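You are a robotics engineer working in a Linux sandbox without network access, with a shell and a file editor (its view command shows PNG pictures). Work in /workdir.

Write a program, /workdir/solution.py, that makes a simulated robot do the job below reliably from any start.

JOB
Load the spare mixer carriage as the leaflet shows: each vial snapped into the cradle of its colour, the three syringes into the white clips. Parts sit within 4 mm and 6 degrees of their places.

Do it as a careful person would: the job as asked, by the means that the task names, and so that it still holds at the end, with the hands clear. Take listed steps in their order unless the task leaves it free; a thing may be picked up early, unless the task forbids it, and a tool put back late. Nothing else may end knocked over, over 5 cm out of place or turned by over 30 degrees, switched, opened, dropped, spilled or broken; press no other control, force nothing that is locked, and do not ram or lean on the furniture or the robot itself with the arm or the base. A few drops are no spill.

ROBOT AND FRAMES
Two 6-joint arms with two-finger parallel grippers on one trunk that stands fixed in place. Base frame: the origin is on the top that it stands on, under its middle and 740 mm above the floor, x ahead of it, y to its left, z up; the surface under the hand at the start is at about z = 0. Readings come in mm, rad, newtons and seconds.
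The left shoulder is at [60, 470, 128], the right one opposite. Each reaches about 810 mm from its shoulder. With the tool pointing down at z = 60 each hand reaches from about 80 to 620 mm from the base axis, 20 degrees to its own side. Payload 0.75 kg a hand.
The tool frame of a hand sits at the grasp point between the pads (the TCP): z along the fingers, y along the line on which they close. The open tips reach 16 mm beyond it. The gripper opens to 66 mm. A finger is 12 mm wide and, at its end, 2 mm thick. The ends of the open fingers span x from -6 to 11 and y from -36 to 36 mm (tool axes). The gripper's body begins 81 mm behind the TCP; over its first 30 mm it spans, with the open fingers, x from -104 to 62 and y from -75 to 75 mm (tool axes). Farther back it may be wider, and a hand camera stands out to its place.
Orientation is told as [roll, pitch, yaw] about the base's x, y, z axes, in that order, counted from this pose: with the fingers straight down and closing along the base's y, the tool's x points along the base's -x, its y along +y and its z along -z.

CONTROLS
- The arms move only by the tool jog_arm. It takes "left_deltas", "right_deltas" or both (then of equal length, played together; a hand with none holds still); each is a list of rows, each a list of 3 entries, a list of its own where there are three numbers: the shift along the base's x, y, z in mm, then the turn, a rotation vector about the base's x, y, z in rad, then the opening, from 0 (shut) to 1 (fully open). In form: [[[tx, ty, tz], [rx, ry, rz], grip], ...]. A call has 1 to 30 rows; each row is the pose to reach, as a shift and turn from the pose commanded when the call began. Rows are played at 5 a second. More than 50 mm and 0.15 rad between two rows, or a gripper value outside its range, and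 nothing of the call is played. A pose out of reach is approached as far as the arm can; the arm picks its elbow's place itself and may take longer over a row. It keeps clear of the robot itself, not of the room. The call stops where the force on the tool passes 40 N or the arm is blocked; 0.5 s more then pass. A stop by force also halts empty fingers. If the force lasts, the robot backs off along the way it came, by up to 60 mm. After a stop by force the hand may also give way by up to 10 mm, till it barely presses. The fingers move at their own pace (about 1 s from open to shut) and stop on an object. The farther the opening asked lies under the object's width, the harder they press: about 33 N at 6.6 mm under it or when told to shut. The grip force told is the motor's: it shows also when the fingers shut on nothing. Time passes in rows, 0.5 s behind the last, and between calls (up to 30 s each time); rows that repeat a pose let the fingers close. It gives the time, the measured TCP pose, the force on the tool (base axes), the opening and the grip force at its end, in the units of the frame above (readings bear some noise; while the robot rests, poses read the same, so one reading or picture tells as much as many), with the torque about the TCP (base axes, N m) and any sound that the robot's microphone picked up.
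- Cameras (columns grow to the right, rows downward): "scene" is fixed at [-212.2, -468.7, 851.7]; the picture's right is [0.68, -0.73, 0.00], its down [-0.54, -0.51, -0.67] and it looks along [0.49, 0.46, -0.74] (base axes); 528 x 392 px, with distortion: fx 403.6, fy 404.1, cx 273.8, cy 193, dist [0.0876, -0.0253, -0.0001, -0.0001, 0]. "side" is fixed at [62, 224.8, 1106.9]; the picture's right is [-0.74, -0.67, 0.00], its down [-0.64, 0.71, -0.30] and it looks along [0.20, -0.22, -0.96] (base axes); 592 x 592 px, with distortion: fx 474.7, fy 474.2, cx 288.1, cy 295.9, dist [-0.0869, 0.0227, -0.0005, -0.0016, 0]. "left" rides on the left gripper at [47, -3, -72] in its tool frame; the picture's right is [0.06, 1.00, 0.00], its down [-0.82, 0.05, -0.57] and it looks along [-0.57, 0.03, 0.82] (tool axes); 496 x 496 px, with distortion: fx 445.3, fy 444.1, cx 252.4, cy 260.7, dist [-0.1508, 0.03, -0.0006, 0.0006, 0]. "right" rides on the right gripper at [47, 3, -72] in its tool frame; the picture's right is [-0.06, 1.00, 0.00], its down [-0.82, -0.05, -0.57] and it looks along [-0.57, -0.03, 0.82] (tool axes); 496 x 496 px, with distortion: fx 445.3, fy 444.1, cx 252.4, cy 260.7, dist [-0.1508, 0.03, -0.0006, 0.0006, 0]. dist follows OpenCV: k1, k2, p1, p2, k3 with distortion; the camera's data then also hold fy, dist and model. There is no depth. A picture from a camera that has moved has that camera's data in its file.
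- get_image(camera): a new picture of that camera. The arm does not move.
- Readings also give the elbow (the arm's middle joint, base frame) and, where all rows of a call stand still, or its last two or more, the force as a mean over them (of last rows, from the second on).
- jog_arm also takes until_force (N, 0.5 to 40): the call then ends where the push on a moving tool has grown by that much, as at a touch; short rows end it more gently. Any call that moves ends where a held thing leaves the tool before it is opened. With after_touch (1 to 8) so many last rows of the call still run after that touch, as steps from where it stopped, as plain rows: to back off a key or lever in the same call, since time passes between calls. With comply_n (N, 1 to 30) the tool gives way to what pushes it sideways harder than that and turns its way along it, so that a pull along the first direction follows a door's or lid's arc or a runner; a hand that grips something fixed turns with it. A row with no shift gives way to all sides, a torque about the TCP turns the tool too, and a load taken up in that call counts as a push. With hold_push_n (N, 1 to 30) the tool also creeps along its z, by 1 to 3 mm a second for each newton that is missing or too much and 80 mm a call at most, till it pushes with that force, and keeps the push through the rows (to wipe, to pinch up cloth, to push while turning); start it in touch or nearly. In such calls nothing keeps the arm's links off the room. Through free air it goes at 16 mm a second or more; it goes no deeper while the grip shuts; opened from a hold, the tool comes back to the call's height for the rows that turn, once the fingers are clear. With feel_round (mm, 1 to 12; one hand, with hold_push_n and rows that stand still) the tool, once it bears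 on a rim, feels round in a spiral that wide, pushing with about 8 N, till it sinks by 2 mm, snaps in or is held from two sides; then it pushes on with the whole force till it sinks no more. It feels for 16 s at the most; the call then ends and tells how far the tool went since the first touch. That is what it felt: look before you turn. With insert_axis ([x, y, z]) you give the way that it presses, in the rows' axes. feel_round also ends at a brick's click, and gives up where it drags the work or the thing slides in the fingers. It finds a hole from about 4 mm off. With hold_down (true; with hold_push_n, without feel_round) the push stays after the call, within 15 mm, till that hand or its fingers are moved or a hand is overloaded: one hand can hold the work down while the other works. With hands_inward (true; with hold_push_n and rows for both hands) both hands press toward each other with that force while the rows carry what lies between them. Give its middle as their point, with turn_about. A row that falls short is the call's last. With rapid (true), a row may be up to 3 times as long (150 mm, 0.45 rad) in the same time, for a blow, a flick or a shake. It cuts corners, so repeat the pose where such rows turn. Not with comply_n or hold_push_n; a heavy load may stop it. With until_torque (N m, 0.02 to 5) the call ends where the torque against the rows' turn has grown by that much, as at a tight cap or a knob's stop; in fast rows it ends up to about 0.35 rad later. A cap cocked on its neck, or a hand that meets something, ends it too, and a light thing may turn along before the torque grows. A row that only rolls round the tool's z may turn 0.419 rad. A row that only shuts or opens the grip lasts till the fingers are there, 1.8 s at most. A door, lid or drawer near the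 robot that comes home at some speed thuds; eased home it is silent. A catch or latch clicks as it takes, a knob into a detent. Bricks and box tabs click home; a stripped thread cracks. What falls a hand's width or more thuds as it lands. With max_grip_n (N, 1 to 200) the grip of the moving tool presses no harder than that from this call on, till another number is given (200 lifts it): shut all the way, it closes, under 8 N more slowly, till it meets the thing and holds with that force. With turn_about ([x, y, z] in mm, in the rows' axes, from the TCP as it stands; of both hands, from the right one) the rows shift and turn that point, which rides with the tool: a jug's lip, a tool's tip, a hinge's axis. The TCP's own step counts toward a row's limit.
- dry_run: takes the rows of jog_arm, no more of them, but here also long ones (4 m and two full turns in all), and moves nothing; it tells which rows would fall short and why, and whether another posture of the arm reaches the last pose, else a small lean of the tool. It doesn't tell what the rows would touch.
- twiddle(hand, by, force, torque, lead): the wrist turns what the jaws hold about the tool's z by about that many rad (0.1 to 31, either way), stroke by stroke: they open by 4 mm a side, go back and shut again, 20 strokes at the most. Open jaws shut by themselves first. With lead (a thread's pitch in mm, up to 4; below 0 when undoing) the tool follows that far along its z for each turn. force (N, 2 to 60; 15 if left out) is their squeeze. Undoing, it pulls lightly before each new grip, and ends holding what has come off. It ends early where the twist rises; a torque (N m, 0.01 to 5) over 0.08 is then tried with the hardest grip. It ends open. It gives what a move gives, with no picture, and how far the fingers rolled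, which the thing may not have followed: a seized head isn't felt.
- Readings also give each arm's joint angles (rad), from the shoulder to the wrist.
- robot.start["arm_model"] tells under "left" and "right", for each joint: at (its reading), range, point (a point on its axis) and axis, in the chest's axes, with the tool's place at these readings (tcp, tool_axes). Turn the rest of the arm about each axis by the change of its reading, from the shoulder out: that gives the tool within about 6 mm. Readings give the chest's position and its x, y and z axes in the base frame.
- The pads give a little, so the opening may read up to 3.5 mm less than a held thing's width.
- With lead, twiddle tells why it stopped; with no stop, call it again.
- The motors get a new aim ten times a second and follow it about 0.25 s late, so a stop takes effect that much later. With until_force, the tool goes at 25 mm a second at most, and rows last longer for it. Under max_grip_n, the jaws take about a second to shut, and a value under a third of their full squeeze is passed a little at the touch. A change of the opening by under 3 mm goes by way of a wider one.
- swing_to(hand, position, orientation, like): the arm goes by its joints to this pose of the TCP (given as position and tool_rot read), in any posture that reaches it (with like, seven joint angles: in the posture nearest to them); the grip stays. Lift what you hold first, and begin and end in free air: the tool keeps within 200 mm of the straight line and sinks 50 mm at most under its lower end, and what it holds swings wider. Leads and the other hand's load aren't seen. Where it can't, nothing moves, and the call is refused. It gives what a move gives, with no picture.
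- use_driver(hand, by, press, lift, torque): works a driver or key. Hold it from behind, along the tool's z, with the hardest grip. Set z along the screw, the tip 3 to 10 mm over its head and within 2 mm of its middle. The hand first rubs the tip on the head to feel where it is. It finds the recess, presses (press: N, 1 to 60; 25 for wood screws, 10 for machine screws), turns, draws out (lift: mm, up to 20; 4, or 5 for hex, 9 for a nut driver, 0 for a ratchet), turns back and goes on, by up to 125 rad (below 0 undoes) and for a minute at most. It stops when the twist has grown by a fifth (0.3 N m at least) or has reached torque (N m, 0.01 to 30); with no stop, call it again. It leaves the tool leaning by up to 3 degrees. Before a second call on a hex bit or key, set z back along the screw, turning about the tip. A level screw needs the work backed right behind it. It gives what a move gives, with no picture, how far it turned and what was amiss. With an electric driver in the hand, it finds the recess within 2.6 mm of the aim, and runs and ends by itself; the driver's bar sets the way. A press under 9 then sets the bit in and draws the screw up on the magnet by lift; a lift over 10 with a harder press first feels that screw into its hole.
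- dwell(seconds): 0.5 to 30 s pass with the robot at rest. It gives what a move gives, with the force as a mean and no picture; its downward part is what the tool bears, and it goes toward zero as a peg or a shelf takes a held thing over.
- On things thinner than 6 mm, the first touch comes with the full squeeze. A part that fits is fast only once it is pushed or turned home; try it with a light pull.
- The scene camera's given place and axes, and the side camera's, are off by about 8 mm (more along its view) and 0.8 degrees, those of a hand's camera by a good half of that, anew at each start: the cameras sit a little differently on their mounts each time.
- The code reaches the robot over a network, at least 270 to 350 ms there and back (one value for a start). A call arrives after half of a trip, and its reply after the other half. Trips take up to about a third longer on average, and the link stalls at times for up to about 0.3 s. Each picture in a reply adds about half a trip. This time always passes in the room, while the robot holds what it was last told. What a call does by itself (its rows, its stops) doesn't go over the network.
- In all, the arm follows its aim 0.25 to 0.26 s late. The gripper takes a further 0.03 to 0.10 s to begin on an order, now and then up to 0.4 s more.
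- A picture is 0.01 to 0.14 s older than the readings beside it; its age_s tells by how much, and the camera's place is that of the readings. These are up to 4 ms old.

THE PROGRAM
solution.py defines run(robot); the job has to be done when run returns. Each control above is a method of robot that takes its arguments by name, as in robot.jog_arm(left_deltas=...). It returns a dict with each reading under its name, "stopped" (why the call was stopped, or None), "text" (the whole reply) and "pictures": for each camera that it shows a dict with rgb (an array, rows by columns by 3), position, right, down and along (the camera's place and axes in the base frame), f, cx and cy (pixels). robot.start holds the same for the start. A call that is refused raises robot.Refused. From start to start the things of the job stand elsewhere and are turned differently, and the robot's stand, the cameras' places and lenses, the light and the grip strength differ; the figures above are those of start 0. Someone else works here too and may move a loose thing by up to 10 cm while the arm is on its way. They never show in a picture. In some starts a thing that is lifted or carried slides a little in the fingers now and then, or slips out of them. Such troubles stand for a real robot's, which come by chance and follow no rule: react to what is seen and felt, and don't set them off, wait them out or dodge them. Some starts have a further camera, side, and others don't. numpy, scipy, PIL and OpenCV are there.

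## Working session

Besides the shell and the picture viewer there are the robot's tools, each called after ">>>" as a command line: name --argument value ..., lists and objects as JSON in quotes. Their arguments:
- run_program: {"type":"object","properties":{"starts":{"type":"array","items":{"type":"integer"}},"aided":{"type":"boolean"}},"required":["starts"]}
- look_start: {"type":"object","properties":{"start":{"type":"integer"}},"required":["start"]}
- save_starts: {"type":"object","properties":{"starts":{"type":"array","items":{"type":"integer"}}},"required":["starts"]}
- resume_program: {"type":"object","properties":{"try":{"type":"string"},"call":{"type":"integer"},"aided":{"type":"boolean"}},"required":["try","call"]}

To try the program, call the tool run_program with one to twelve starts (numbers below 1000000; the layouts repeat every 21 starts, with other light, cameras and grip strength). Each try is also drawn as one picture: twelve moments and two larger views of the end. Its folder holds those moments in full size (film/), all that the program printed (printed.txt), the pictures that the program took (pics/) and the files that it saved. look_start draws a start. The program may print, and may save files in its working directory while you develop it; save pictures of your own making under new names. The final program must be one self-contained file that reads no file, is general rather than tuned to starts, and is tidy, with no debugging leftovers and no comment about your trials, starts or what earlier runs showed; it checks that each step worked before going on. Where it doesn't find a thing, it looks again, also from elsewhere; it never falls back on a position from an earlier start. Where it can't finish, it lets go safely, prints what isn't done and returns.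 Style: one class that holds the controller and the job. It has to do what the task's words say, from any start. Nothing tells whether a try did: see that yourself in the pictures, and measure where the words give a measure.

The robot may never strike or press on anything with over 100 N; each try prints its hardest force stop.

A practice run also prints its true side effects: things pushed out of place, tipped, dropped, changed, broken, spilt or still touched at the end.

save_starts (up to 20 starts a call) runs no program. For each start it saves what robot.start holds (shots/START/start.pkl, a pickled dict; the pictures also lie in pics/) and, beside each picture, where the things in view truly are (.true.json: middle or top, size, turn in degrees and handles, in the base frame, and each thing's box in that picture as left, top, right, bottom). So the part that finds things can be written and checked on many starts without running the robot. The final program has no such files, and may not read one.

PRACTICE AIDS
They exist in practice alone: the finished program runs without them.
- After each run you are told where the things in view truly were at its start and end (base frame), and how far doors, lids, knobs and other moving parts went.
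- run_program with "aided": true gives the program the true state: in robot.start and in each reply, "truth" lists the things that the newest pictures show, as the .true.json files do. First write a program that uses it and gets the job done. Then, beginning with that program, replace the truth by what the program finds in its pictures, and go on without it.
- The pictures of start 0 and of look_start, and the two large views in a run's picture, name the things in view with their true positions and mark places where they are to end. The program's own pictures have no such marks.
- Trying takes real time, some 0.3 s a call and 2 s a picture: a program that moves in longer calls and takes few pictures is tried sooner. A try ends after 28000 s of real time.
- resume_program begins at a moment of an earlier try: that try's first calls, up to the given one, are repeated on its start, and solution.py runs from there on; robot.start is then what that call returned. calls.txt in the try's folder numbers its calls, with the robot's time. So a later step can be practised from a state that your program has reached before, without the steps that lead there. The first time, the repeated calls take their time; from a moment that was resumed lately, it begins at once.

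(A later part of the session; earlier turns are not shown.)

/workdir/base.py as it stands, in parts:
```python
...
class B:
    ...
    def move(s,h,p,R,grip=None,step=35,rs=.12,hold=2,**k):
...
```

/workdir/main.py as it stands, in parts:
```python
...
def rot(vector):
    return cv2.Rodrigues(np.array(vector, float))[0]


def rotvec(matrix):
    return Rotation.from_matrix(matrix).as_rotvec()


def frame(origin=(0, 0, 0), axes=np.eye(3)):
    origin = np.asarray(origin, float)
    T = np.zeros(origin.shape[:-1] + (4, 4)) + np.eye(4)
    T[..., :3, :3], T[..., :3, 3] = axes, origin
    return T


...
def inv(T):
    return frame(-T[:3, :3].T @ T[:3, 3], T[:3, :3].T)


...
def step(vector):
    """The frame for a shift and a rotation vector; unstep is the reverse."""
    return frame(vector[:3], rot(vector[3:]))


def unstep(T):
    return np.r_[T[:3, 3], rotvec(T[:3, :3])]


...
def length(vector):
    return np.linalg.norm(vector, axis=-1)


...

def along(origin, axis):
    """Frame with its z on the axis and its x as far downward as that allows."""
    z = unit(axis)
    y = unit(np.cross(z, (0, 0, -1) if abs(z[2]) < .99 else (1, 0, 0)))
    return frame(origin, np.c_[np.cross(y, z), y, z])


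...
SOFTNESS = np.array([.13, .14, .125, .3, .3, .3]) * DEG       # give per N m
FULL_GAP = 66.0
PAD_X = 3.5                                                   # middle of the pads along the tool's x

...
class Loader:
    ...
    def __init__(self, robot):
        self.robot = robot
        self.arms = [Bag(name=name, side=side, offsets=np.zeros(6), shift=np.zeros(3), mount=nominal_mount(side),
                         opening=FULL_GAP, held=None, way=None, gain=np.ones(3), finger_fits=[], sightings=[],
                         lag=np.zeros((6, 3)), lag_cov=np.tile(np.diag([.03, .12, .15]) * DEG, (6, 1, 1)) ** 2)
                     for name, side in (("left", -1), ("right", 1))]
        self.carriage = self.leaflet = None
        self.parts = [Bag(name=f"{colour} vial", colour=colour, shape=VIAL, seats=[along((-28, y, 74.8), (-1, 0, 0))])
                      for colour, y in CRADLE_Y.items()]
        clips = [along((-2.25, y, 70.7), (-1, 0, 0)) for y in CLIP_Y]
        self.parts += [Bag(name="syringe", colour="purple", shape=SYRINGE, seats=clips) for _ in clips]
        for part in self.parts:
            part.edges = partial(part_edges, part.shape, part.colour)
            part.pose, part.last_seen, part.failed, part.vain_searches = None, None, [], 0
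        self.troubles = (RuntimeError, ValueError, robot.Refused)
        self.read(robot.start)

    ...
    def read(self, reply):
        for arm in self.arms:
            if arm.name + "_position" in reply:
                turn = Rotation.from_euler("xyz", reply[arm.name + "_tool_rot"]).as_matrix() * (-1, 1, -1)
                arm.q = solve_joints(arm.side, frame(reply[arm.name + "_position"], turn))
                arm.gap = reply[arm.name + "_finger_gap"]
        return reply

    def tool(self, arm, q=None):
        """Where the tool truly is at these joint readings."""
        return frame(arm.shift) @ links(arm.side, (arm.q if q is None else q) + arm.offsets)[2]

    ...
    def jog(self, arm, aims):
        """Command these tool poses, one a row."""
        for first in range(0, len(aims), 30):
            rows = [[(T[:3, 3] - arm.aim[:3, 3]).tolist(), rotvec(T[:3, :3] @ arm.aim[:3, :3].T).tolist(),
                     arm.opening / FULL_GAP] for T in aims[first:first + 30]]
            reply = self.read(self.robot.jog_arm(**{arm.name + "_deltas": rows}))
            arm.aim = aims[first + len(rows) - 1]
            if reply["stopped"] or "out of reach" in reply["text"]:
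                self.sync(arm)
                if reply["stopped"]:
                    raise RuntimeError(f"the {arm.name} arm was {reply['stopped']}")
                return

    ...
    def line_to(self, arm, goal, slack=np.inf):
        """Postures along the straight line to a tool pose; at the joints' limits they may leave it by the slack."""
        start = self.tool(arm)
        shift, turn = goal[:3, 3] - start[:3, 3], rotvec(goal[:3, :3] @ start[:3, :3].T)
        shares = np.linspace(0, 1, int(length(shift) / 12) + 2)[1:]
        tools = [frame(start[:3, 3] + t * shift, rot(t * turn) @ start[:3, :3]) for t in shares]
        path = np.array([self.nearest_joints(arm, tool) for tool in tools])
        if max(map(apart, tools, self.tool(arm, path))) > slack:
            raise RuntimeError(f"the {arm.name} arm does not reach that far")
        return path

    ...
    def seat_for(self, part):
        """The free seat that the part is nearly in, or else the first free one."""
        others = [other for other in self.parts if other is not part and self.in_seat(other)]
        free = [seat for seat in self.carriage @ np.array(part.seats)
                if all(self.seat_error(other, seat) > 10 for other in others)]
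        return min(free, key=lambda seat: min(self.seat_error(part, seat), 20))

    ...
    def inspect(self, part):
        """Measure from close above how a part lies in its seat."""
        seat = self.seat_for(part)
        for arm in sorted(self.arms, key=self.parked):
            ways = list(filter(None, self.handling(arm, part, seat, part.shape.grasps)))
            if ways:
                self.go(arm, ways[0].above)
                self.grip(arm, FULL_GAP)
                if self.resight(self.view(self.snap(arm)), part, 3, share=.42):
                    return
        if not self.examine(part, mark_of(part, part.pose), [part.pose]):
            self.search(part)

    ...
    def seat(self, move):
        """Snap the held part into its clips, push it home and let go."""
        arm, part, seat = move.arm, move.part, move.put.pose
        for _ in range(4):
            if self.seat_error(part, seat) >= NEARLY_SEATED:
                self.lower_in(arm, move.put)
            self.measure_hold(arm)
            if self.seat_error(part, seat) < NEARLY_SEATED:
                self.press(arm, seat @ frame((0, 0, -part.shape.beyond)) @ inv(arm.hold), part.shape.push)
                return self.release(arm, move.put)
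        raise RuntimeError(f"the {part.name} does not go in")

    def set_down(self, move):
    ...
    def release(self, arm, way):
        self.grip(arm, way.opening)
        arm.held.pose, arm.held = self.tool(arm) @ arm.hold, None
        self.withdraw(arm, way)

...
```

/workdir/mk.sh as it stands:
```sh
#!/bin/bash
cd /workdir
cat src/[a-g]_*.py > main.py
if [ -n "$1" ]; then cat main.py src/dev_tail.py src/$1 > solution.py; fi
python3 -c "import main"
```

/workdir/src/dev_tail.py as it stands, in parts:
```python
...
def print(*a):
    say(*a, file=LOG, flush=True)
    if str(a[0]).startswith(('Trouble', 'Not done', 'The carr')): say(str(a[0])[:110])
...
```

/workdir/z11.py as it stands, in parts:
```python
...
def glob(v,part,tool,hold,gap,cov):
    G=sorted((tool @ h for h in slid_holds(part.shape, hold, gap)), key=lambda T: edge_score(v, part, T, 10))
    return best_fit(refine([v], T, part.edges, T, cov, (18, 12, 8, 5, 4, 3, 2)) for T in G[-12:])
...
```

View /workdir/v/a.png

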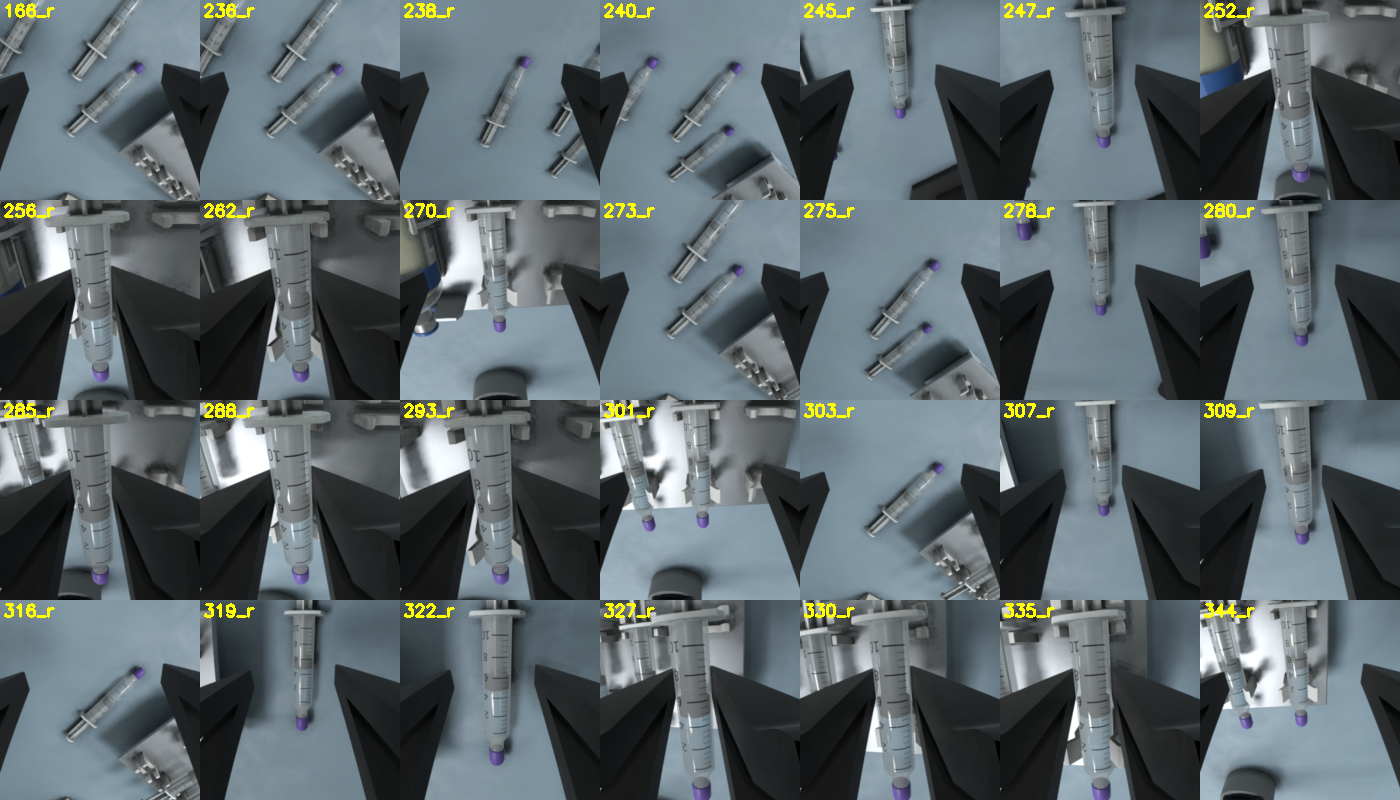

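```bash
cd /workdir; cp -r src src_030; cp solution.py keep_030.py; python3 - <<'E'
def sub(path, old, new):
    s = open(path).read(); assert s.count(old) == 1, (path, old, s.count(old)); open(path, 'w').write(s.replace(old, new))
import glob
def where(old):
    hits = [p for p in sorted(glob.glob('src/[a-g]_*.py')) if old in open(p).read()]; assert len(hits) == 1, (old, hits); return hits[0]
def rep(old, new): sub(where(old), old, new)

rep('''def along(origin, axis):''', '''def between(A, B, most_shift, most_turn=np.inf):
    """Poses in equal steps, none larger than these, from A to B and ending with B."""
    shift, turn = B[:3, 3] - A[:3, 3], rotvec(B[:3, :3] @ A[:3, :3].T)
    shares = np.linspace(0, 1, int(max(length(shift) / most_shift, length(turn) / most_turn)) + 2)[1:]
    return [frame(A[:3, 3] + t * shift, rot(t * turn) @ A[:3, :3]) for t in shares]


def along(origin, axis):''')
rep('''        start = self.tool(arm)
        shift, turn = goal[:3, 3] - start[:3, 3], rotvec(goal[:3, :3] @ start[:3, :3].T)
        shares = np.linspace(0, 1, int(length(shift) / 12) + 2)[1:]
        tools = [frame(start[:3, 3] + t * shift, rot(t * turn) @ start[:3, :3]) for t in shares]
''', '''        tools = between(self.tool(arm), goal, 12)
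''')
rep('''        """Command these tool poses, one a row."""
''', '''        """Command these tool poses, one a row, with further rows where a step is too large for one."""
        aims = [T for A, B in zip([arm.aim, *aims], aims) for T in between(A, B, *LARGEST_ROW)]
''')
rep('''FULL_GAP = 66.0
''', '''LARGEST_ROW = (49.0, .147)                                    # shift and turn
FULL_GAP = 66.0
''')
rep('''        """Measure from close above how a part lies in its seat."""
        seat = self.seat_for(part)
        for arm in sorted(self.arms, key=self.parked):
''', '''        """Measure from close above how a part lies in its seat, if possible with the arm that put it there."""
        seat = self.seat_for(part)
        for arm in sorted(self.arms, key=lambda arm: arm is not part.seated_by):
''')
rep('''            part.pose, part.last_seen, part.failed, part.vain_searches = None, None, [], 0
''', '''            part.pose, part.last_seen, part.seated_by, part.failed, part.vain_searches = None, None, None, [], 0
''')
rep('''part.shape.push)
                return self.release(arm, move.put)
''', '''part.shape.push)
                part.seated_by = arm
                return self.release(arm, move.put)
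''')
E
./mk.sh; cp main.py solution.py; diff keep_030.py solution.py; awk 'length>120' solution.py | wc -l; python3 lint.py 2>&1 | tail -5
python3 - <<'E'
from main import *
rng=np.random.default_rng(0); worst=0
for _ in range(2000):
    A=step(rng.normal(0,[100]*3+[1]*3)); B=A@step(rng.normal(0,[30]*3+[.1]*3)*rng.integers(0,2))
    P=[A]+between(A,B,*LARGEST_ROW); worst=max(worst,np.abs(P[-1]-B).max())
    for a,b in zip(P,P[1:]):
        d=unstep(inv(a)@b); assert length(d[:3])<=49.001 and length(d[3:])<=.1471
print('ok',worst,len(between(A,A,*LARGEST_ROW)))
E
```

```text
88a89,95
> def between(A, B, most_shift, most_turn=np.inf):
>     """Poses in equal steps, none larger than these, from A to B and ending with B."""
>     shift, turn = B[:3, 3] - A[:3, 3], rotvec(B[:3, :3] @ A[:3, :3].T)
>     shares = np.linspace(0, 1, int(max(length(shift) / most_shift, length(turn) / most_turn)) + 2)[1:]
>     return [frame(A[:3, 3] + t * shift, rot(t * turn) @ A[:3, :3]) for t in shares]
> 
> 
113a121
> LARGEST_ROW = (49.0, .147)                                    # shift and turn
852c860
<             part.pose, part.last_seen, part.failed, part.vain_searches = None, None, [], 0
---
>             part.pose, part.last_seen, part.seated_by, part.failed, part.vain_searches = None, None, None, [], 0
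911c919,920
<         """Command these tool poses, one a row."""
---
>         """Command these tool poses, one a row, with further rows where a step is too large for one."""
>         aims = [T for A, B in zip([arm.aim, *aims], aims) for T in between(A, B, *LARGEST_ROW)]
949,952c958
<         start = self.tool(arm)
<         shift, turn = goal[:3, 3] - start[:3, 3], rotvec(goal[:3, :3] @ start[:3, :3].T)
<         shares = np.linspace(0, 1, int(length(shift) / 12) + 2)[1:]
<         tools = [frame(start[:3, 3] + t * shift, rot(t * turn) @ start[:3, :3]) for t in shares]
---
>         tools = between(self.tool(arm), goal, 12)
1361c1367
<         """Measure from close above how a part lies in its seat."""
---
>         """Measure from close above how a part lies in its seat, if possible with the arm that put it there."""
1363c1369
<         for arm in sorted(self.arms, key=self.parked):
---
>         for arm in sorted(self.arms, key=lambda arm: arm is not part.seated_by):
1616a1623
>                 part.seated_by = arm
0
joints {'self'}
lag_terms {'self'}
balls {'self'}
balance {'self'}
seat_error {'self'}
ok 3.3306690738754696e-16 1
```

>>> run_program --starts '[87,88,83,70,68,71,73,76,98,105002,315009,735016]'

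```text
start 87: the program ran to its end; ended at 775 s after 344 calls; force stops 0; side effects: none; picture: runs/031_start87/film.png
truly, at the start (base frame, mm): green-capped vial middle [430.0, 258.0, 55.0], turned 92.0 degrees; yellow-capped vial middle [266.0, 116.0, 55.0], turned 46.0 degrees; red-capped vial middle [582.0, 339.0, 55.0], turned -37.0 degrees; blue-capped vial middle [335.0, 365.0, 55.0], turned 108.0 degrees; diluent syringe middle [500.0, -369.0, 9.0], turned -95.0 degrees; diluent syringe middle [397.0, -439.0, 9.0], turned -99.0 degrees; diluent syringe middle [418.0, -566.0, 9.0], turned -113.0 degrees; green cradle right clip middle [416.0, 56.0, 82.0], turned to -0.0 degrees (shut 0.0, open 14.0); yellow cradle left clip middle [416.0, 33.0, 82.0], turned to -0.0 degrees (shut 0.0, open 14.0); green cradle left clip middle [416.0, 110.0, 82.0], turned to -0.0 degrees (shut 0.0, open 14.0); yellow cradle right clip middle [416.0, -21.0, 82.0], turned to -0.0 degrees (shut 0.0, open 14.0); red cradle left clip middle [416.0, -44.0, 82.0], turned to -0.0 degrees (shut 0.0, open 14.0); carriage first clip left jaw middle [353.0, -204.0, 68.0], turned to -0.0 degrees (shut 0.0, open 14.0); carriage first clip right jaw middle [353.0, -224.0, 68.0], turned to -0.0 degrees (shut 0.0, open 14.0); blue cradle right clip middle [416.0, -175.0, 82.0], turned to -0.0 degrees (shut 0.0, open 14.0); blue cradle left clip middle [416.0, -121.0, 82.0], turned to -0.0 degrees (shut 0.0, open 14.0)
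truly, at the end (base frame, mm): green-capped vial middle [377.0, 83.0, 75.0], turned 90.0 degrees; yellow-capped vial middle [377.0, 6.0, 75.0], turned -90.0 degrees; red-capped vial middle [377.0, -71.0, 75.0], turned -90.0 degrees; blue-capped vial middle [377.0, -148.0, 75.0], turned -90.0 degrees; diluent syringe middle [386.0, -264.0, 71.0], turned -90.0 degrees; diluent syringe middle [385.0, -214.0, 71.0], turned -90.0 degrees; diluent syringe middle [386.0, -314.0, 71.0], turned -90.0 degrees
truly, parts that move: green cradle right clip turns from 0 (shut) to 14 (open) degrees: -0 at the start, -0 to 7.9 on the way, -0 at the end; yellow cradle left clip turns from 0 (shut) to 14 (open) degrees: -0 at the start, -0 to 4.4 on the way, -0 at the end; green cradle left clip turns from 0 (shut) to 14 (open) degrees: -0 at the start, -0 to 5.4 on the way, -0 at the end; yellow cradle right clip turns from 0 (shut) to 14 (open) degrees: -0 at the start, -0 to 4.4 on the way, -0 at the end; red cradle left clip turns from 0 (shut) to 14 (open) degrees: -0 at the start, -0 to 6.7 on the way, -0 at the end; carriage first clip left jaw turns from 0 (shut) to 14 (open) degrees: -0 at the start, -0 to 1.6 on the way, -0 at the end; carriage first clip right jaw turns from 0 (shut) to 14 (open) degrees: -0 at the start, -0 to -0 on the way, -0 at the end; blue cradle right clip turns from 0 (shut) to 14 (open) degrees: -0 at the start, -0 to 6.6 on the way, -0 at the end
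The carriage is loaded.

start 88: the program ran to its end; ended at 867 s after 362 calls; force stops 0; side effects: none; picture: runs/031_start88/film.png
truly, at the start (base frame, mm): green-capped vial middle [509.0, 300.0, 55.0], turned 53.0 degrees; yellow-capped vial middle [489.0, -117.0, 55.0], turned -96.0 degrees; red-capped vial middle [258.0, 251.0, 55.0], turned 160.0 degrees; blue-capped vial middle [387.0, 397.0, 55.0], turned -105.0 degrees; diluent syringe middle [273.0, -268.0, 9.0], turned -92.0 degrees; diluent syringe middle [357.0, -381.0, 9.0], turned -94.0 degrees; diluent syringe middle [371.0, -484.0, 9.0], turned -91.0 degrees; green cradle right clip middle [416.0, 106.0, 82.0], turned to -0.0 degrees (shut 0.0, open 14.0); yellow cradle left clip middle [416.0, 83.0, 82.0], turned to -0.0 degrees (shut 0.0, open 14.0); green cradle left clip middle [416.0, 160.0, 82.0], turned to -0.0 degrees (shut 0.0, open 14.0); yellow cradle right clip middle [416.0, 29.0, 82.0], turned to -0.0 degrees (shut 0.0, open 14.0); red cradle left clip middle [416.0, 6.0, 82.0], turned to -0.0 degrees (shut 0.0, open 14.0); carriage first clip right jaw middle [353.0, -174.0, 68.0], turned to -0.0 degrees (shut 0.0, open 14.0); carriage first clip left jaw middle [353.0, -154.0, 68.0], turned to -0.0 degrees (shut 0.0, open 14.0); red cradle right clip middle [416.0, -48.0, 82.0], turned to -0.0 degrees (shut 0.0, open 14.0); carriage second clip left jaw middle [353.0, -204.0, 68.0], turned to -0.0 degrees (shut 0.0, open 14.0)
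truly, at the end (base frame, mm): green-capped vial middle [377.0, 133.0, 75.0], turned -90.0 degrees; yellow-capped vial middle [376.0, 56.0, 75.0], turned -90.0 degrees; red-capped vial middle [376.0, -21.0, 74.0], turned -90.0 degrees; blue-capped vial middle [377.0, -98.0, 74.0], turned 90.0 degrees; diluent syringe middle [385.0, -214.0, 71.0], turned -90.0 degrees; diluent syringe middle [385.0, -164.0, 71.0], turned -90.0 degrees; diluent syringe middle [385.0, -264.0, 71.0], turned -90.0 degrees; carriage third clip right jaw middle [353.0, -274.0, 68.0], turned to -0.0 degrees (shut 0.0, open 14.0); carriage third clip left jaw middle [353.0, -254.0, 68.0], turned to -0.0 degrees (shut 0.0, open 14.0); carriage second clip right jaw middle [353.0, -224.0, 68.0], turned to -0.0 degrees (shut 0.0, open 14.0); carriage second clip left jaw middle [353.0, -204.0, 68.0], turned to -0.0 degrees (shut 0.0, open 14.0)
truly, parts that move: green cradle right clip turns from 0 (shut) to 14 (open) degrees: -0 at the start, -0 to 3.6 on the way, -0 at the end; yellow cradle left clip turns from 0 (shut) to 14 (open) degrees: -0 at the start, -0 to 6.2 on the way, -0 at the end; green cradle left clip turns from 0 (shut) to 14 (open) degrees: -0 at the start, -0 to 7.3 on the way, -0 at the end; yellow cradle right clip turns from 0 (shut) to 14 (open) degrees: -0 at the start, -0 to 5.9 on the way, -0 at the end; red cradle left clip turns from 0 (shut) to 14 (open) degrees: -0 at the start, -0 to 3.5 on the way, -0 at the end; carriage first clip right jaw turns from 0 (shut) to 14 (open) degrees: -0 at the start, -0 to 0.7 on the way, -0 at the end; carriage first clip left jaw turns from 0 (shut) to 14 (open) degrees: -0 at the start, -0 to -0 on the way, -0 at the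 end; red cradle right clip turns from 0 (shut) to 14 (open) degrees: -0 at the start, -0 to 7.2 on the way, -0 at the end
The carriage is loaded.

start 83: the program ran to its end; ended at 6 s after 3 calls; force stops 0; side effects: none; picture: runs/031_start83/film.png
truly, at the start (base frame, mm): green-capped vial middle [268.0, 620.0, 55.0], turned 163.0 degrees; yellow-capped vial middle [403.0, 342.0, 55.0], turned 55.0 degrees; red-capped vial middle [408.0, 87.0, 55.0], turned 87.0 degrees; blue-capped vial middle [405.0, 493.0, 55.0], turned 3.0 degrees; diluent syringe middle [312.0, -194.0, 9.0], turned -88.0 degrees; diluent syringe middle [242.0, -254.0, 9.0], turned -83.0 degrees; diluent syringe middle [314.0, -334.0, 9.0], turned -83.0 degrees; blue cradle right clip middle [316.0, 25.0, 82.0], turned to -0.0 degrees (shut 0.0, open 14.0); blue cradle left clip middle [316.0, 79.0, 82.0], turned to -0.0 degrees (shut 0.0, open 14.0); red cradle right clip middle [316.0, 102.0, 82.0], turned to -0.0 degrees (shut 0.0, open 14.0); yellow cradle left clip middle [316.0, 233.0, 82.0], turned to -0.0 degrees (shut 0.0, open 14.0); yellow cradle right clip middle [316.0, 179.0, 82.0], turned to -0.0 degrees (shut 0.0, open 14.0); green cradle right clip middle [316.0, 256.0, 82.0], turned to -0.0 degrees (shut 0.0, open 14.0); red cradle left clip middle [316.0, 156.0, 82.0], turned to -0.0 degrees (shut 0.0, open 14.0); green cradle left clip middle [316.0, 310.0, 82.0], turned to -0.0 degrees (shut 0.0, open 14.0); leaflet middle [582.0, 118.0, 133.0], turned -86.0 degrees
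truly, at the end (base frame, mm): green-capped vial middle [268.0, 620.0, 55.0], turned 163.0 degrees; yellow-capped vial middle [403.0, 342.0, 55.0], turned 55.0 degrees; red-capped vial middle [408.0, 87.0, 55.0], turned 87.0 degrees; blue-capped vial middle [405.0, 493.0, 55.0], turned 3.0 degrees; diluent syringe middle [312.0, -194.0, 9.0], turned -88.0 degrees; diluent syringe middle [242.0, -254.0, 9.0], turned -83.0 degrees; diluent syringe middle [314.0, -334.0, 9.0], turned -83.0 degrees; blue cradle right clip middle [316.0, 25.0, 82.0], turned to -0.0 degrees (shut 0.0, open 14.0); blue cradle left clip middle [316.0, 79.0, 82.0], turned to -0.0 degrees (shut 0.0, open 14.0); red cradle right clip middle [316.0, 102.0, 82.0], turned to -0.0 degrees (shut 0.0, open 14.0); red cradle left clip middle [316.0, 156.0, 82.0], turned to -0.0 degrees (shut 0.0, open 14.0); yellow cradle right clip middle [316.0, 179.0, 82.0], turned to -0.0 degrees (shut 0.0, open 14.0); leaflet middle [582.0, 118.0, 133.0], turned -86.0 degrees; yellow cradle left clip middle [316.0, 233.0, 82.0], turned to -0.0 degrees (shut 0.0, open 14.0); green cradle right clip middle [316.0, 256.0, 82.0], turned to -0.0 degrees (shut 0.0, open 14.0); green cradle left clip middle [316.0, 310.0, 82.0], turned to -0.0 degrees (shut 0.0, open 14.0)
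truly, parts that move: blue cradle right clip turns from 0 (shut) to 14 (open) degrees: -0 at the start, -0 to -0 on the way, -0 at the end; blue cradle left clip turns from 0 (shut) to 14 (open) degrees: -0 at the start, -0 to -0 on the way, -0 at the end; red cradle right clip turns from 0 (shut) to 14 (open) degrees: -0 at the start, -0 to -0 on the way, -0 at the end; yellow cradle left clip turns from 0 (shut) to 14 (open) degrees: -0 at the start, -0 to -0 on the way, -0 at the end; yellow cradle right clip turns from 0 (shut) to 14 (open) degrees: -0 at the start, -0 to -0 on the way, -0 at the end; green cradle right clip turns from 0 (shut) to 14 (open) degrees: -0 at the start, -0 to -0 on the way, -0 at the end; red cradle left clip turns from 0 (shut) to 14 (open) degrees: -0 at the start, -0 to -0 on the way, -0 at the end; green cradle left clip turns from 0 (shut) to 14 (open) degrees: -0 at the start, -0 to -0 on the way, -0 at the end
Trouble: cannot convert float NaN to integer
Trouble: cannot convert float NaN to integer
Not done, not in place: green vial, yellow vial, red vial, blue vial, syringe, syringe, syringe.

start 70: the program ran to its end; ended at 683 s after 307 calls; force stops 0; side effects: none; picture: runs/031_start70/film.png
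truly, at the start (base frame, mm): green-capped vial middle [161.0, 176.0, 55.0], turned -44.0 degrees; yellow-capped vial middle [336.0, 368.0, 55.0], turned -97.0 degrees; red-capped vial middle [476.0, 146.0, 55.0], turned 17.0 degrees; blue-capped vial middle [302.0, 442.0, 55.0], turned -108.0 degrees; diluent syringe middle [260.0, -278.0, 9.0], turned -75.0 degrees; diluent syringe middle [436.0, -313.0, 9.0], turned -112.0 degrees; diluent syringe middle [285.0, -410.0, 9.0], turned -77.0 degrees; carriage third clip right jaw middle [303.0, -224.0, 68.0], turned to -0.0 degrees (shut 0.0, open 14.0); carriage third clip left jaw middle [303.0, -204.0, 68.0], turned to -0.0 degrees (shut 0.0, open 14.0); carriage second clip right jaw middle [303.0, -174.0, 68.0], turned to -0.0 degrees (shut 0.0, open 14.0); carriage second clip left jaw middle [303.0, -154.0, 68.0], turned to -0.0 degrees (shut 0.0, open 14.0); carriage first clip right jaw middle [303.0, -124.0, 68.0], turned to -0.0 degrees (shut 0.0, open 14.0); carriage first clip left jaw middle [303.0, -104.0, 68.0], turned to -0.0 degrees (shut 0.0, open 14.0); blue cradle right clip middle [366.0, -75.0, 82.0], turned to -0.0 degrees (shut 0.0, open 14.0); blue cradle left clip middle [366.0, -21.0, 82.0], turned to -0.0 degrees (shut 0.0, open 14.0); red cradle right clip middle [366.0, 2.0, 82.0], turned to -0.0 degrees (shut 0.0, open 14.0)
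truly, at the end (base frame, mm): green-capped vial middle [327.0, 183.0, 74.0], turned 90.0 degrees; yellow-capped vial middle [327.0, 106.0, 75.0], turned 90.0 degrees; red-capped vial middle [327.0, 29.0, 75.0], turned -90.0 degrees; blue-capped vial middle [326.0, -48.0, 74.0], turned 90.0 degrees; diluent syringe middle [336.0, -214.0, 71.0], turned -90.0 degrees; diluent syringe middle [335.0, -114.0, 71.0], turned -90.0 degrees; diluent syringe middle [334.0, -164.0, 71.0], turned -90.0 degrees; carriage third clip right jaw middle [303.0, -224.0, 68.0], turned to -0.0 degrees (shut 0.0, open 14.0); carriage third clip left jaw middle [303.0, -204.0, 68.0], turned to -0.0 degrees (shut 0.0, open 14.0); green cradle left clip middle [366.0, 210.0, 82.0], turned to -0.0 degrees (shut 0.0, open 14.0)
truly, parts that move: carriage third clip right jaw turns from 0 (shut) to 14 (open) degrees: -0 at the start, -0 to 1.7 on the way, -0 at the end; carriage third clip left jaw turns from 0 (shut) to 14 (open) degrees: -0 at the start, -0 to 1.9 on the way, -0 at the end; carriage second clip right jaw turns from 0 (shut) to 14 (open) degrees: -0 at the start, -0 to 0.5 on the way, -0 at the end; carriage second clip left jaw turns from 0 (shut) to 14 (open) degrees: -0 at the start, -0 to 1.3 on the way, -0 at the end; carriage first clip right jaw turns from 0 (shut) to 14 (open) degrees: -0 at the start, -0 to 3.6 on the way, -0 at the end; carriage first clip left jaw turns from 0 (shut) to 14 (open) degrees: -0 at the start, -0 to 0.2 on the way, -0 at the end; blue cradle right clip turns from 0 (shut) to 14 (open) degrees: -0 at the start, -0 to 6.6 on the way, -0 at the end; blue cradle left clip turns from 0 (shut) to 14 (open) degrees: -0 at the start, -0 to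 5.5 on the way, -0 at the end
The carriage is loaded.

start 68: the program ran to its end; ended at 780 s after 339 calls; force stops 0; side effects: none; picture: runs/031_start68/film.png
truly, at the start (base frame, mm): green-capped vial middle [245.0, 122.0, 55.0], turned -140.0 degrees; yellow-capped vial middle [151.0, 170.0, 55.0], turned 140.0 degrees; red-capped vial middle [551.0, 349.0, 55.0], turned 156.0 degrees; blue-capped vial middle [410.0, 252.0, 55.0], turned -113.0 degrees; diluent syringe middle [242.0, -280.0, 9.0], turned -94.0 degrees; diluent syringe middle [454.0, -288.0, 9.0], turned -95.0 degrees; diluent syringe middle [476.0, -444.0, 9.0], turned -112.0 degrees; yellow cradle right clip middle [366.0, 79.0, 82.0], turned to -0.0 degrees (shut 0.0, open 14.0); red cradle left clip middle [366.0, 56.0, 82.0], turned to -0.0 degrees (shut 0.0, open 14.0); yellow cradle left clip middle [366.0, 133.0, 82.0], turned to -0.0 degrees (shut 0.0, open 14.0); green cradle right clip middle [366.0, 156.0, 82.0], turned to -0.0 degrees (shut 0.0, open 14.0); red cradle right clip middle [366.0, 2.0, 82.0], turned to -0.0 degrees (shut 0.0, open 14.0); blue cradle left clip middle [366.0, -21.0, 82.0], turned to -0.0 degrees (shut 0.0, open 14.0); carriage third clip left jaw middle [303.0, -204.0, 68.0], turned to -0.0 degrees (shut 0.0, open 14.0); carriage second clip right jaw middle [303.0, -174.0, 68.0], turned to -0.0 degrees (shut 0.0, open 14.0); green cradle left clip middle [366.0, 210.0, 82.0], turned to -0.0 degrees (shut 0.0, open 14.0)
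truly, at the end (base frame, mm): green-capped vial middle [326.0, 183.0, 75.0], turned -90.0 degrees; yellow-capped vial middle [327.0, 106.0, 74.0], turned -90.0 degrees; red-capped vial middle [326.0, 29.0, 74.0], turned 90.0 degrees; blue-capped vial middle [325.0, -48.0, 75.0], turned -90.0 degrees; diluent syringe middle [335.0, -214.0, 71.0], turned -89.0 degrees; diluent syringe middle [335.0, -164.0, 71.0], turned -90.0 degrees; diluent syringe middle [336.0, -114.0, 71.0], turned -90.0 degrees; carriage third clip right jaw middle [303.0, -224.0, 68.0], turned to -0.0 degrees (shut 0.0, open 14.0); green cradle left clip middle [366.0, 210.0, 82.0], turned to -0.0 degrees (shut 0.0, open 14.0); carriage third clip left jaw middle [303.0, -204.0, 68.0], turned to -0.0 degrees (shut 0.0, open 14.0)
truly, parts that move: yellow cradle right clip turns from 0 (shut) to 14 (open) degrees: -0 at the start, -0 to 4.5 on the way, -0 at the end; red cradle left clip turns from 0 (shut) to 14 (open) degrees: -0 at the start, -0 to 4.1 on the way, -0 at the end; yellow cradle left clip turns from 0 (shut) to 14 (open) degrees: -0 at the start, -0 to 4.7 on the way, -0 at the end; green cradle right clip turns from 0 (shut) to 14 (open) degrees: -0 at the start, -0 to 4.7 on the way, -0 at the end; red cradle right clip turns from 0 (shut) to 14 (open) degrees: -0 at the start, -0 to 3.7 on the way, -0 at the end; blue cradle left clip turns from 0 (shut) to 14 (open) degrees: -0 at the start, -0 to 5.5 on the way, -0 at the end; carriage third clip left jaw turns from 0 (shut) to 14 (open) degrees: -0 at the start, -0 to 2.4 on the way, -0 at the end; carriage second clip right jaw turns from 0 (shut) to 14 (open) degrees: -0 at the start, -0 to 0.2 on the way, -0 at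 the end
The carriage is loaded.

start 71: the program ran to its end; ended at 916 s after 389 calls; force stops 0; side effects: none; picture: runs/031_start71/film.png
truly, at the start (base frame, mm): green-capped vial middle [361.0, 386.0, 55.0], turned 121.0 degrees; yellow-capped vial middle [101.0, 260.0, 55.0], turned -179.0 degrees; red-capped vial middle [120.0, 149.0, 55.0], turned 142.0 degrees; blue-capped vial middle [212.0, 391.0, 55.0], turned -154.0 degrees; diluent syringe middle [105.0, -210.0, 9.0], turned -59.0 degrees; diluent syringe middle [344.0, -341.0, 9.0], turned -74.0 degrees; diluent syringe middle [244.0, -460.0, 9.0], turned -81.0 degrees; yellow cradle left clip middle [266.0, 133.0, 82.0], turned to -0.0 degrees (shut 0.0, open 14.0); yellow cradle right clip middle [266.0, 79.0, 82.0], turned to -0.0 degrees (shut 0.0, open 14.0); green cradle right clip middle [266.0, 156.0, 82.0], turned to -0.0 degrees (shut 0.0, open 14.0); red cradle left clip middle [266.0, 56.0, 82.0], turned to -0.0 degrees (shut 0.0, open 14.0); green cradle left clip middle [266.0, 210.0, 82.0], turned to -0.0 degrees (shut 0.0, open 14.0); red cradle right clip middle [266.0, 2.0, 82.0], turned to -0.0 degrees (shut 0.0, open 14.0); blue cradle left clip middle [266.0, -21.0, 82.0], turned to -0.0 degrees (shut 0.0, open 14.0); carriage third clip right jaw middle [203.0, -224.0, 68.0], turned to -0.0 degrees (shut 0.0, open 14.0); carriage third clip left jaw middle [203.0, -204.0, 68.0], turned to -0.0 degrees (shut 0.0, open 14.0)
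truly, at the end (base frame, mm): green-capped vial middle [227.0, 183.0, 74.0], turned 90.0 degrees; yellow-capped vial middle [227.0, 106.0, 75.0], turned 90.0 degrees; red-capped vial middle [227.0, 29.0, 74.0], turned -90.0 degrees; blue-capped vial middle [227.0, -48.0, 75.0], turned -90.0 degrees; diluent syringe middle [234.0, -114.0, 71.0], turned -90.0 degrees; diluent syringe middle [234.0, -164.0, 71.0], turned -90.0 degrees; diluent syringe middle [235.0, -214.0, 71.0], turned -90.0 degrees; green cradle left clip middle [266.0, 210.0, 82.0], turned to -0.0 degrees (shut 0.0, open 14.0); carriage third clip right jaw middle [203.0, -224.0, 68.0], turned to -0.0 degrees (shut 0.0, open 14.0); carriage third clip left jaw middle [203.0, -204.0, 68.0], turned to -0.0 degrees (shut 0.0, open 14.0)
truly, parts that move: yellow cradle left clip turns from 0 (shut) to 14 (open) degrees: -0 at the start, -0 to 5.8 on the way, -0 at the end; yellow cradle right clip turns from 0 (shut) to 14 (open) degrees: -0 at the start, -0 to 5.5 on the way, -0 at the end; green cradle right clip turns from 0 (shut) to 14 (open) degrees: -0 at the start, -0 to 4.9 on the way, -0 at the end; red cradle left clip turns from 0 (shut) to 14 (open) degrees: -0 at the start, -0 to 5.3 on the way, -0 at the end; green cradle left clip turns from 0 (shut) to 14 (open) degrees: -0 at the start, -0 to 4.2 on the way, -0 at the end; red cradle right clip turns from 0 (shut) to 14 (open) degrees: -0 at the start, -0 to 3.8 on the way, -0 at the end; blue cradle left clip turns from 0 (shut) to 14 (open) degrees: -0 at the start, -0 to 5.1 on the way, -0 at the end; carriage third clip right jaw turns from 0 (shut) to 14 (open) degrees: -0 at the start, -0 to 1.9 on the way, -0 at the end
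Trouble: the red vial has slid too far in the fingers
Trouble: the left arm was stopped in row 10 (left hand): the held thing left the tool; the commanded pose is now the measured one
The carriage is loaded.

start 73: the program ran to its end; ended at 763 s after 339 calls; force stops 0; side effects: none; picture: runs/031_start73/film.png
truly, at the start (base frame, mm): green-capped vial middle [292.0, 203.0, 55.0], turned 154.0 degrees; yellow-capped vial middle [281.0, 324.0, 55.0], turned -72.0 degrees; red-capped vial middle [627.0, 311.0, 55.0], turned -136.0 degrees; blue-capped vial middle [375.0, 221.0, 55.0], turned 29.0 degrees; diluent syringe middle [313.0, -337.0, 9.0], turned -101.0 degrees; diluent syringe middle [449.0, -407.0, 9.0], turned -82.0 degrees; diluent syringe middle [387.0, -503.0, 9.0], turned -92.0 degrees; carriage first clip right jaw middle [353.0, -174.0, 68.0], turned to -0.0 degrees (shut 0.0, open 14.0); carriage first clip left jaw middle [353.0, -154.0, 68.0], turned to -0.0 degrees (shut 0.0, open 14.0); carriage second clip left jaw middle [353.0, -204.0, 68.0], turned to -0.0 degrees (shut 0.0, open 14.0); carriage second clip right jaw middle [353.0, -224.0, 68.0], turned to -0.0 degrees (shut 0.0, open 14.0); carriage third clip left jaw middle [353.0, -254.0, 68.0], turned to -0.0 degrees (shut 0.0, open 14.0); blue cradle right clip middle [416.0, -125.0, 82.0], turned to -0.0 degrees (shut 0.0, open 14.0); yellow cradle right clip middle [416.0, 29.0, 82.0], turned to -0.0 degrees (shut 0.0, open 14.0); red cradle left clip middle [416.0, 6.0, 82.0], turned to -0.0 degrees (shut 0.0, open 14.0); carriage third clip right jaw middle [353.0, -274.0, 68.0], turned to -0.0 degrees (shut 0.0, open 14.0)
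truly, at the end (base frame, mm): green-capped vial middle [377.0, 133.0, 75.0], turned -90.0 degrees; yellow-capped vial middle [377.0, 56.0, 75.0], turned 90.0 degrees; red-capped vial middle [377.0, -21.0, 74.0], turned -90.0 degrees; blue-capped vial middle [377.0, -98.0, 74.0], turned -90.0 degrees; diluent syringe middle [385.0, -264.0, 71.0], turned -90.0 degrees; diluent syringe middle [386.0, -214.0, 71.0], turned -90.0 degrees; diluent syringe middle [385.0, -164.0, 71.0], turned -90.0 degrees; carriage third clip right jaw middle [353.0, -274.0, 68.0], turned to -0.0 degrees (shut 0.0, open 14.0); carriage second clip right jaw middle [353.0, -224.0, 68.0], turned to -0.0 degrees (shut 0.0, open 14.0)
truly, parts that move: carriage first clip right jaw turns from 0 (shut) to 14 (open) degrees: -0 at the start, -0 to 0.8 on the way, -0 at the end; carriage first clip left jaw turns from 0 (shut) to 14 (open) degrees: -0 at the start, -0 to 1.7 on the way, -0 at the end; carriage second clip left jaw turns from 0 (shut) to 14 (open) degrees: -0 at the start, -0 to 2.1 on the way, -0 at the end; carriage second clip right jaw turns from 0 (shut) to 14 (open) degrees: -0 at the start, -0 to 1.3 on the way, -0 at the end; carriage third clip left jaw turns from 0 (shut) to 14 (open) degrees: -0 at the start, -0 to 2.5 on the way, -0 at the end; blue cradle right clip turns from 0 (shut) to 14 (open) degrees: -0 at the start, -0 to 5.1 on the way, -0 at the end; yellow cradle right clip turns from 0 (shut) to 14 (open) degrees: -0 at the start, -0 to 5.1 on the way, -0 at the end; red cradle left clip turns from 0 (shut) to 14 (open) degrees: -0 at the start, -0 to 5.5 on the way, -0 at the end
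The carriage is loaded.

start 76: the program ran to its end; ended at 825 s after 361 calls; force stops 0; side effects: none; picture: runs/031_start76/film.png
truly, at the start (base frame, mm): green-capped vial middle [176.0, 328.0, 55.0], turned -61.0 degrees; yellow-capped vial middle [421.0, 356.0, 55.0], turned -92.0 degrees; red-capped vial middle [130.0, 86.0, 55.0], turned 39.0 degrees; blue-capped vial middle [280.0, 358.0, 55.0], turned 86.0 degrees; diluent syringe middle [221.0, -222.0, 9.0], turned -80.0 degrees; diluent syringe middle [392.0, -295.0, 9.0], turned -107.0 degrees; diluent syringe middle [155.0, -353.0, 9.0], turned -98.0 degrees; red cradle left clip middle [316.0, 106.0, 82.0], turned to -0.0 degrees (shut 0.0, open 14.0); yellow cradle right clip middle [316.0, 129.0, 82.0], turned to -0.0 degrees (shut 0.0, open 14.0); red cradle right clip middle [316.0, 52.0, 82.0], turned to -0.0 degrees (shut 0.0, open 14.0); yellow cradle left clip middle [316.0, 183.0, 82.0], turned to -0.0 degrees (shut 0.0, open 14.0); blue cradle left clip middle [316.0, 29.0, 82.0], turned to -0.0 degrees (shut 0.0, open 14.0); green cradle right clip middle [316.0, 206.0, 82.0], turned to -0.0 degrees (shut 0.0, open 14.0); blue cradle right clip middle [316.0, -25.0, 82.0], turned to -0.0 degrees (shut 0.0, open 14.0); green cradle left clip middle [316.0, 260.0, 82.0], turned to -0.0 degrees (shut 0.0, open 14.0); leaflet middle [479.0, 34.0, 133.0], turned -77.0 degrees
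truly, at the end (base frame, mm): green-capped vial middle [277.0, 233.0, 74.0], turned 90.0 degrees; yellow-capped vial middle [277.0, 156.0, 74.0], turned -90.0 degrees; red-capped vial middle [277.0, 79.0, 75.0], turned -90.0 degrees; blue-capped vial middle [276.0, 2.0, 74.0], turned 90.0 degrees; diluent syringe middle [286.0, -164.0, 71.0], turned -90.0 degrees; diluent syringe middle [285.0, -64.0, 71.0], turned -90.0 degrees; diluent syringe middle [285.0, -114.0, 71.0], turned -90.0 degrees; green cradle left clip middle [316.0, 260.0, 82.0], turned to -0.0 degrees (shut 0.0, open 14.0); green cradle right clip middle [316.0, 206.0, 82.0], turned to -0.0 degrees (shut 0.0, open 14.0)
truly, parts that move: red cradle left clip turns from 0 (shut) to 14 (open) degrees: -0 at the start, -0 to 6.3 on the way, -0 at the end; yellow cradle right clip turns from 0 (shut) to 14 (open) degrees: -0 at the start, -0 to 6.3 on the way, -0 at the end; red cradle right clip turns from 0 (shut) to 14 (open) degrees: -0 at the start, -0 to 4.2 on the way, -0 at the end; yellow cradle left clip turns from 0 (shut) to 14 (open) degrees: -0 at the start, -0 to 6.1 on the way, -0 at the end; blue cradle left clip turns from 0 (shut) to 14 (open) degrees: -0 at the start, -0 to 5.1 on the way, -0 at the end; green cradle right clip turns from 0 (shut) to 14 (open) degrees: -0 at the start, -0 to 3.9 on the way, -0 at the end; blue cradle right clip turns from 0 (shut) to 14 (open) degrees: -0 at the start, -0 to 6.2 on the way, -0 at the end; green cradle left clip turns from 0 (shut) to 14 (open) degrees: -0 at the start, -0 to 5.1 on the way, -0 at the end
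The carriage is loaded.

start 98: the program ran to its end; ended at 810 s after 349 calls; force stops 0; side effects: none; picture: runs/031_start98/film.png
truly, at the start (base frame, mm): green-capped vial middle [465.0, 486.0, 55.0], turned 62.0 degrees; yellow-capped vial middle [465.0, 41.0, 55.0], turned -69.0 degrees; red-capped vial middle [358.0, 337.0, 55.0], turned 169.0 degrees; blue-capped vial middle [526.0, 238.0, 55.0], turned 113.0 degrees; diluent syringe middle [480.0, -116.0, 9.0], turned -53.0 degrees; diluent syringe middle [315.0, -276.0, 9.0], turned -71.0 degrees; diluent syringe middle [487.0, -336.0, 9.0], turned -114.0 degrees; yellow cradle left clip middle [416.0, 183.0, 82.0], turned to -0.0 degrees (shut 0.0, open 14.0); green cradle right clip middle [416.0, 206.0, 82.0], turned to -0.0 degrees (shut 0.0, open 14.0); yellow cradle right clip middle [416.0, 129.0, 82.0], turned to -0.0 degrees (shut 0.0, open 14.0); green cradle left clip middle [416.0, 260.0, 82.0], turned to -0.0 degrees (shut 0.0, open 14.0); red cradle left clip middle [416.0, 106.0, 82.0], turned to -0.0 degrees (shut 0.0, open 14.0); carriage first clip right jaw middle [353.0, -74.0, 68.0], turned to -0.0 degrees (shut 0.0, open 14.0); carriage first clip left jaw middle [353.0, -54.0, 68.0], turned to -0.0 degrees (shut 0.0, open 14.0); carriage second clip left jaw middle [353.0, -104.0, 68.0], turned to -0.0 degrees (shut 0.0, open 14.0); carriage second clip right jaw middle [353.0, -124.0, 68.0], turned to -0.0 degrees (shut 0.0, open 14.0)
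truly, at the end (base frame, mm): green-capped vial middle [377.0, 233.0, 74.0], turned -90.0 degrees; yellow-capped vial middle [377.0, 156.0, 75.0], turned 90.0 degrees; red-capped vial middle [377.0, 79.0, 74.0], turned 90.0 degrees; blue-capped vial middle [376.0, 2.0, 74.0], turned 90.0 degrees; diluent syringe middle [384.0, -64.0, 71.0], turned -90.0 degrees; diluent syringe middle [384.0, -164.0, 71.0], turned -90.0 degrees; diluent syringe middle [384.0, -114.0, 71.0], turned -90.0 degrees; green cradle left clip middle [416.0, 260.0, 82.0], turned to -0.0 degrees (shut 0.0, open 14.0)
truly, parts that move: yellow cradle left clip turns from 0 (shut) to 14 (open) degrees: -0 at the start, -0 to 4.8 on the way, -0 at the end; green cradle right clip turns from 0 (shut) to 14 (open) degrees: -0 at the start, -0 to 4 on the way, -0 at the end; yellow cradle right clip turns from 0 (shut) to 14 (open) degrees: -0 at the start, -0 to 4.3 on the way, -0 at the end; green cradle left clip turns from 0 (shut) to 14 (open) degrees: -0 at the start, -0 to 4.9 on the way, -0 at the end; red cradle left clip turns from 0 (shut) to 14 (open) degrees: -0 at the start, -0 to 3.4 on the way, -0 at the end; carriage first clip right jaw turns from 0 (shut) to 14 (open) degrees: -0 at the start, -0 to 4.1 on the way, -0 at the end; carriage first clip left jaw turns from 0 (shut) to 14 (open) degrees: -0 at the start, -0 to 1.2 on the way, -0 at the end; carriage second clip left jaw turns from 0 (shut) to 14 (open) degrees: -0 at the start, -0 to 1.5 on the way, -0 at the end
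The carriage is loaded.

start 105002: the program ran to its end; ended at 817 s after 356 calls; force stops 0; side effects: none; picture: runs/031_start105002/film.png
truly, at the start (base frame, mm): green-capped vial middle [190.0, 421.0, 55.0], turned 8.0 degrees; yellow-capped vial middle [210.0, 123.0, 55.0], turned -179.0 degrees; red-capped vial middle [381.0, 385.0, 55.0], turned 43.0 degrees; blue-capped vial middle [415.0, 300.0, 55.0], turned 85.0 degrees; diluent syringe middle [307.0, -269.0, 9.0], turned -93.0 degrees; diluent syringe middle [432.0, -360.0, 9.0], turned -93.0 degrees; diluent syringe middle [258.0, -420.0, 9.0], turned -103.0 degrees; green cradle right clip middle [366.0, 156.0, 82.0], turned to -0.0 degrees (shut 0.0, open 14.0); green cradle left clip middle [366.0, 210.0, 82.0], turned to -0.0 degrees (shut 0.0, open 14.0); yellow cradle left clip middle [366.0, 133.0, 82.0], turned to -0.0 degrees (shut 0.0, open 14.0); yellow cradle right clip middle [366.0, 79.0, 82.0], turned to -0.0 degrees (shut 0.0, open 14.0); red cradle left clip middle [366.0, 56.0, 82.0], turned to -0.0 degrees (shut 0.0, open 14.0); red cradle right clip middle [366.0, 2.0, 82.0], turned to -0.0 degrees (shut 0.0, open 14.0); blue cradle left clip middle [366.0, -21.0, 82.0], turned to -0.0 degrees (shut 0.0, open 14.0); blue cradle right clip middle [366.0, -75.0, 82.0], turned to -0.0 degrees (shut 0.0, open 14.0); carriage third clip right jaw middle [303.0, -224.0, 68.0], turned to -0.0 degrees (shut 0.0, open 14.0)
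truly, at the end (base frame, mm): green-capped vial middle [327.0, 183.0, 75.0], turned -90.0 degrees; yellow-capped vial middle [327.0, 106.0, 75.0], turned 90.0 degrees; red-capped vial middle [326.0, 29.0, 75.0], turned -90.0 degrees; blue-capped vial middle [327.0, -48.0, 75.0], turned 90.0 degrees; diluent syringe middle [335.0, -214.0, 71.0], turned -90.0 degrees; diluent syringe middle [335.0, -114.0, 71.0], turned -90.0 degrees; diluent syringe middle [335.0, -164.0, 71.0], turned -90.0 degrees; carriage third clip right jaw middle [303.0, -224.0, 68.0], turned to -0.0 degrees (shut 0.0, open 14.0); green cradle left clip middle [366.0, 210.0, 82.0], turned to -0.0 degrees (shut 0.0, open 14.0); carriage third clip left jaw middle [303.0, -204.0, 68.0], turned to -0.0 degrees (shut 0.0, open 14.0)
truly, parts that move: green cradle right clip turns from 0 (shut) to 14 (open) degrees: -0 at the start, -0 to 4.9 on the way, -0 at the end; green cradle left clip turns from 0 (shut) to 14 (open) degrees: -0 at the start, -0 to 4 on the way, -0 at the end; yellow cradle left clip turns from 0 (shut) to 14 (open) degrees: -0 at the start, -0 to 6 on the way, -0 at the end; yellow cradle right clip turns from 0 (shut) to 14 (open) degrees: -0 at the start, -0 to 5.5 on the way, -0 at the end; red cradle left clip turns from 0 (shut) to 14 (open) degrees: -0 at the start, -0 to 5.6 on the way, -0 at the end; red cradle right clip turns from 0 (shut) to 14 (open) degrees: -0 at the start, -0 to 5.3 on the way, -0 at the end; blue cradle left clip turns from 0 (shut) to 14 (open) degrees: -0 at the start, -0 to 4.3 on the way, -0 at the end; blue cradle right clip turns from 0 (shut) to 14 (open) degrees: -0 at the start, -0 to 7.2 on the way, -0 at the end
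The carriage is loaded.

start 315009: the program ran to its end; ended at 812 s after 350 calls; force stops 0; side effects: none; picture: runs/031_start315009/film.png
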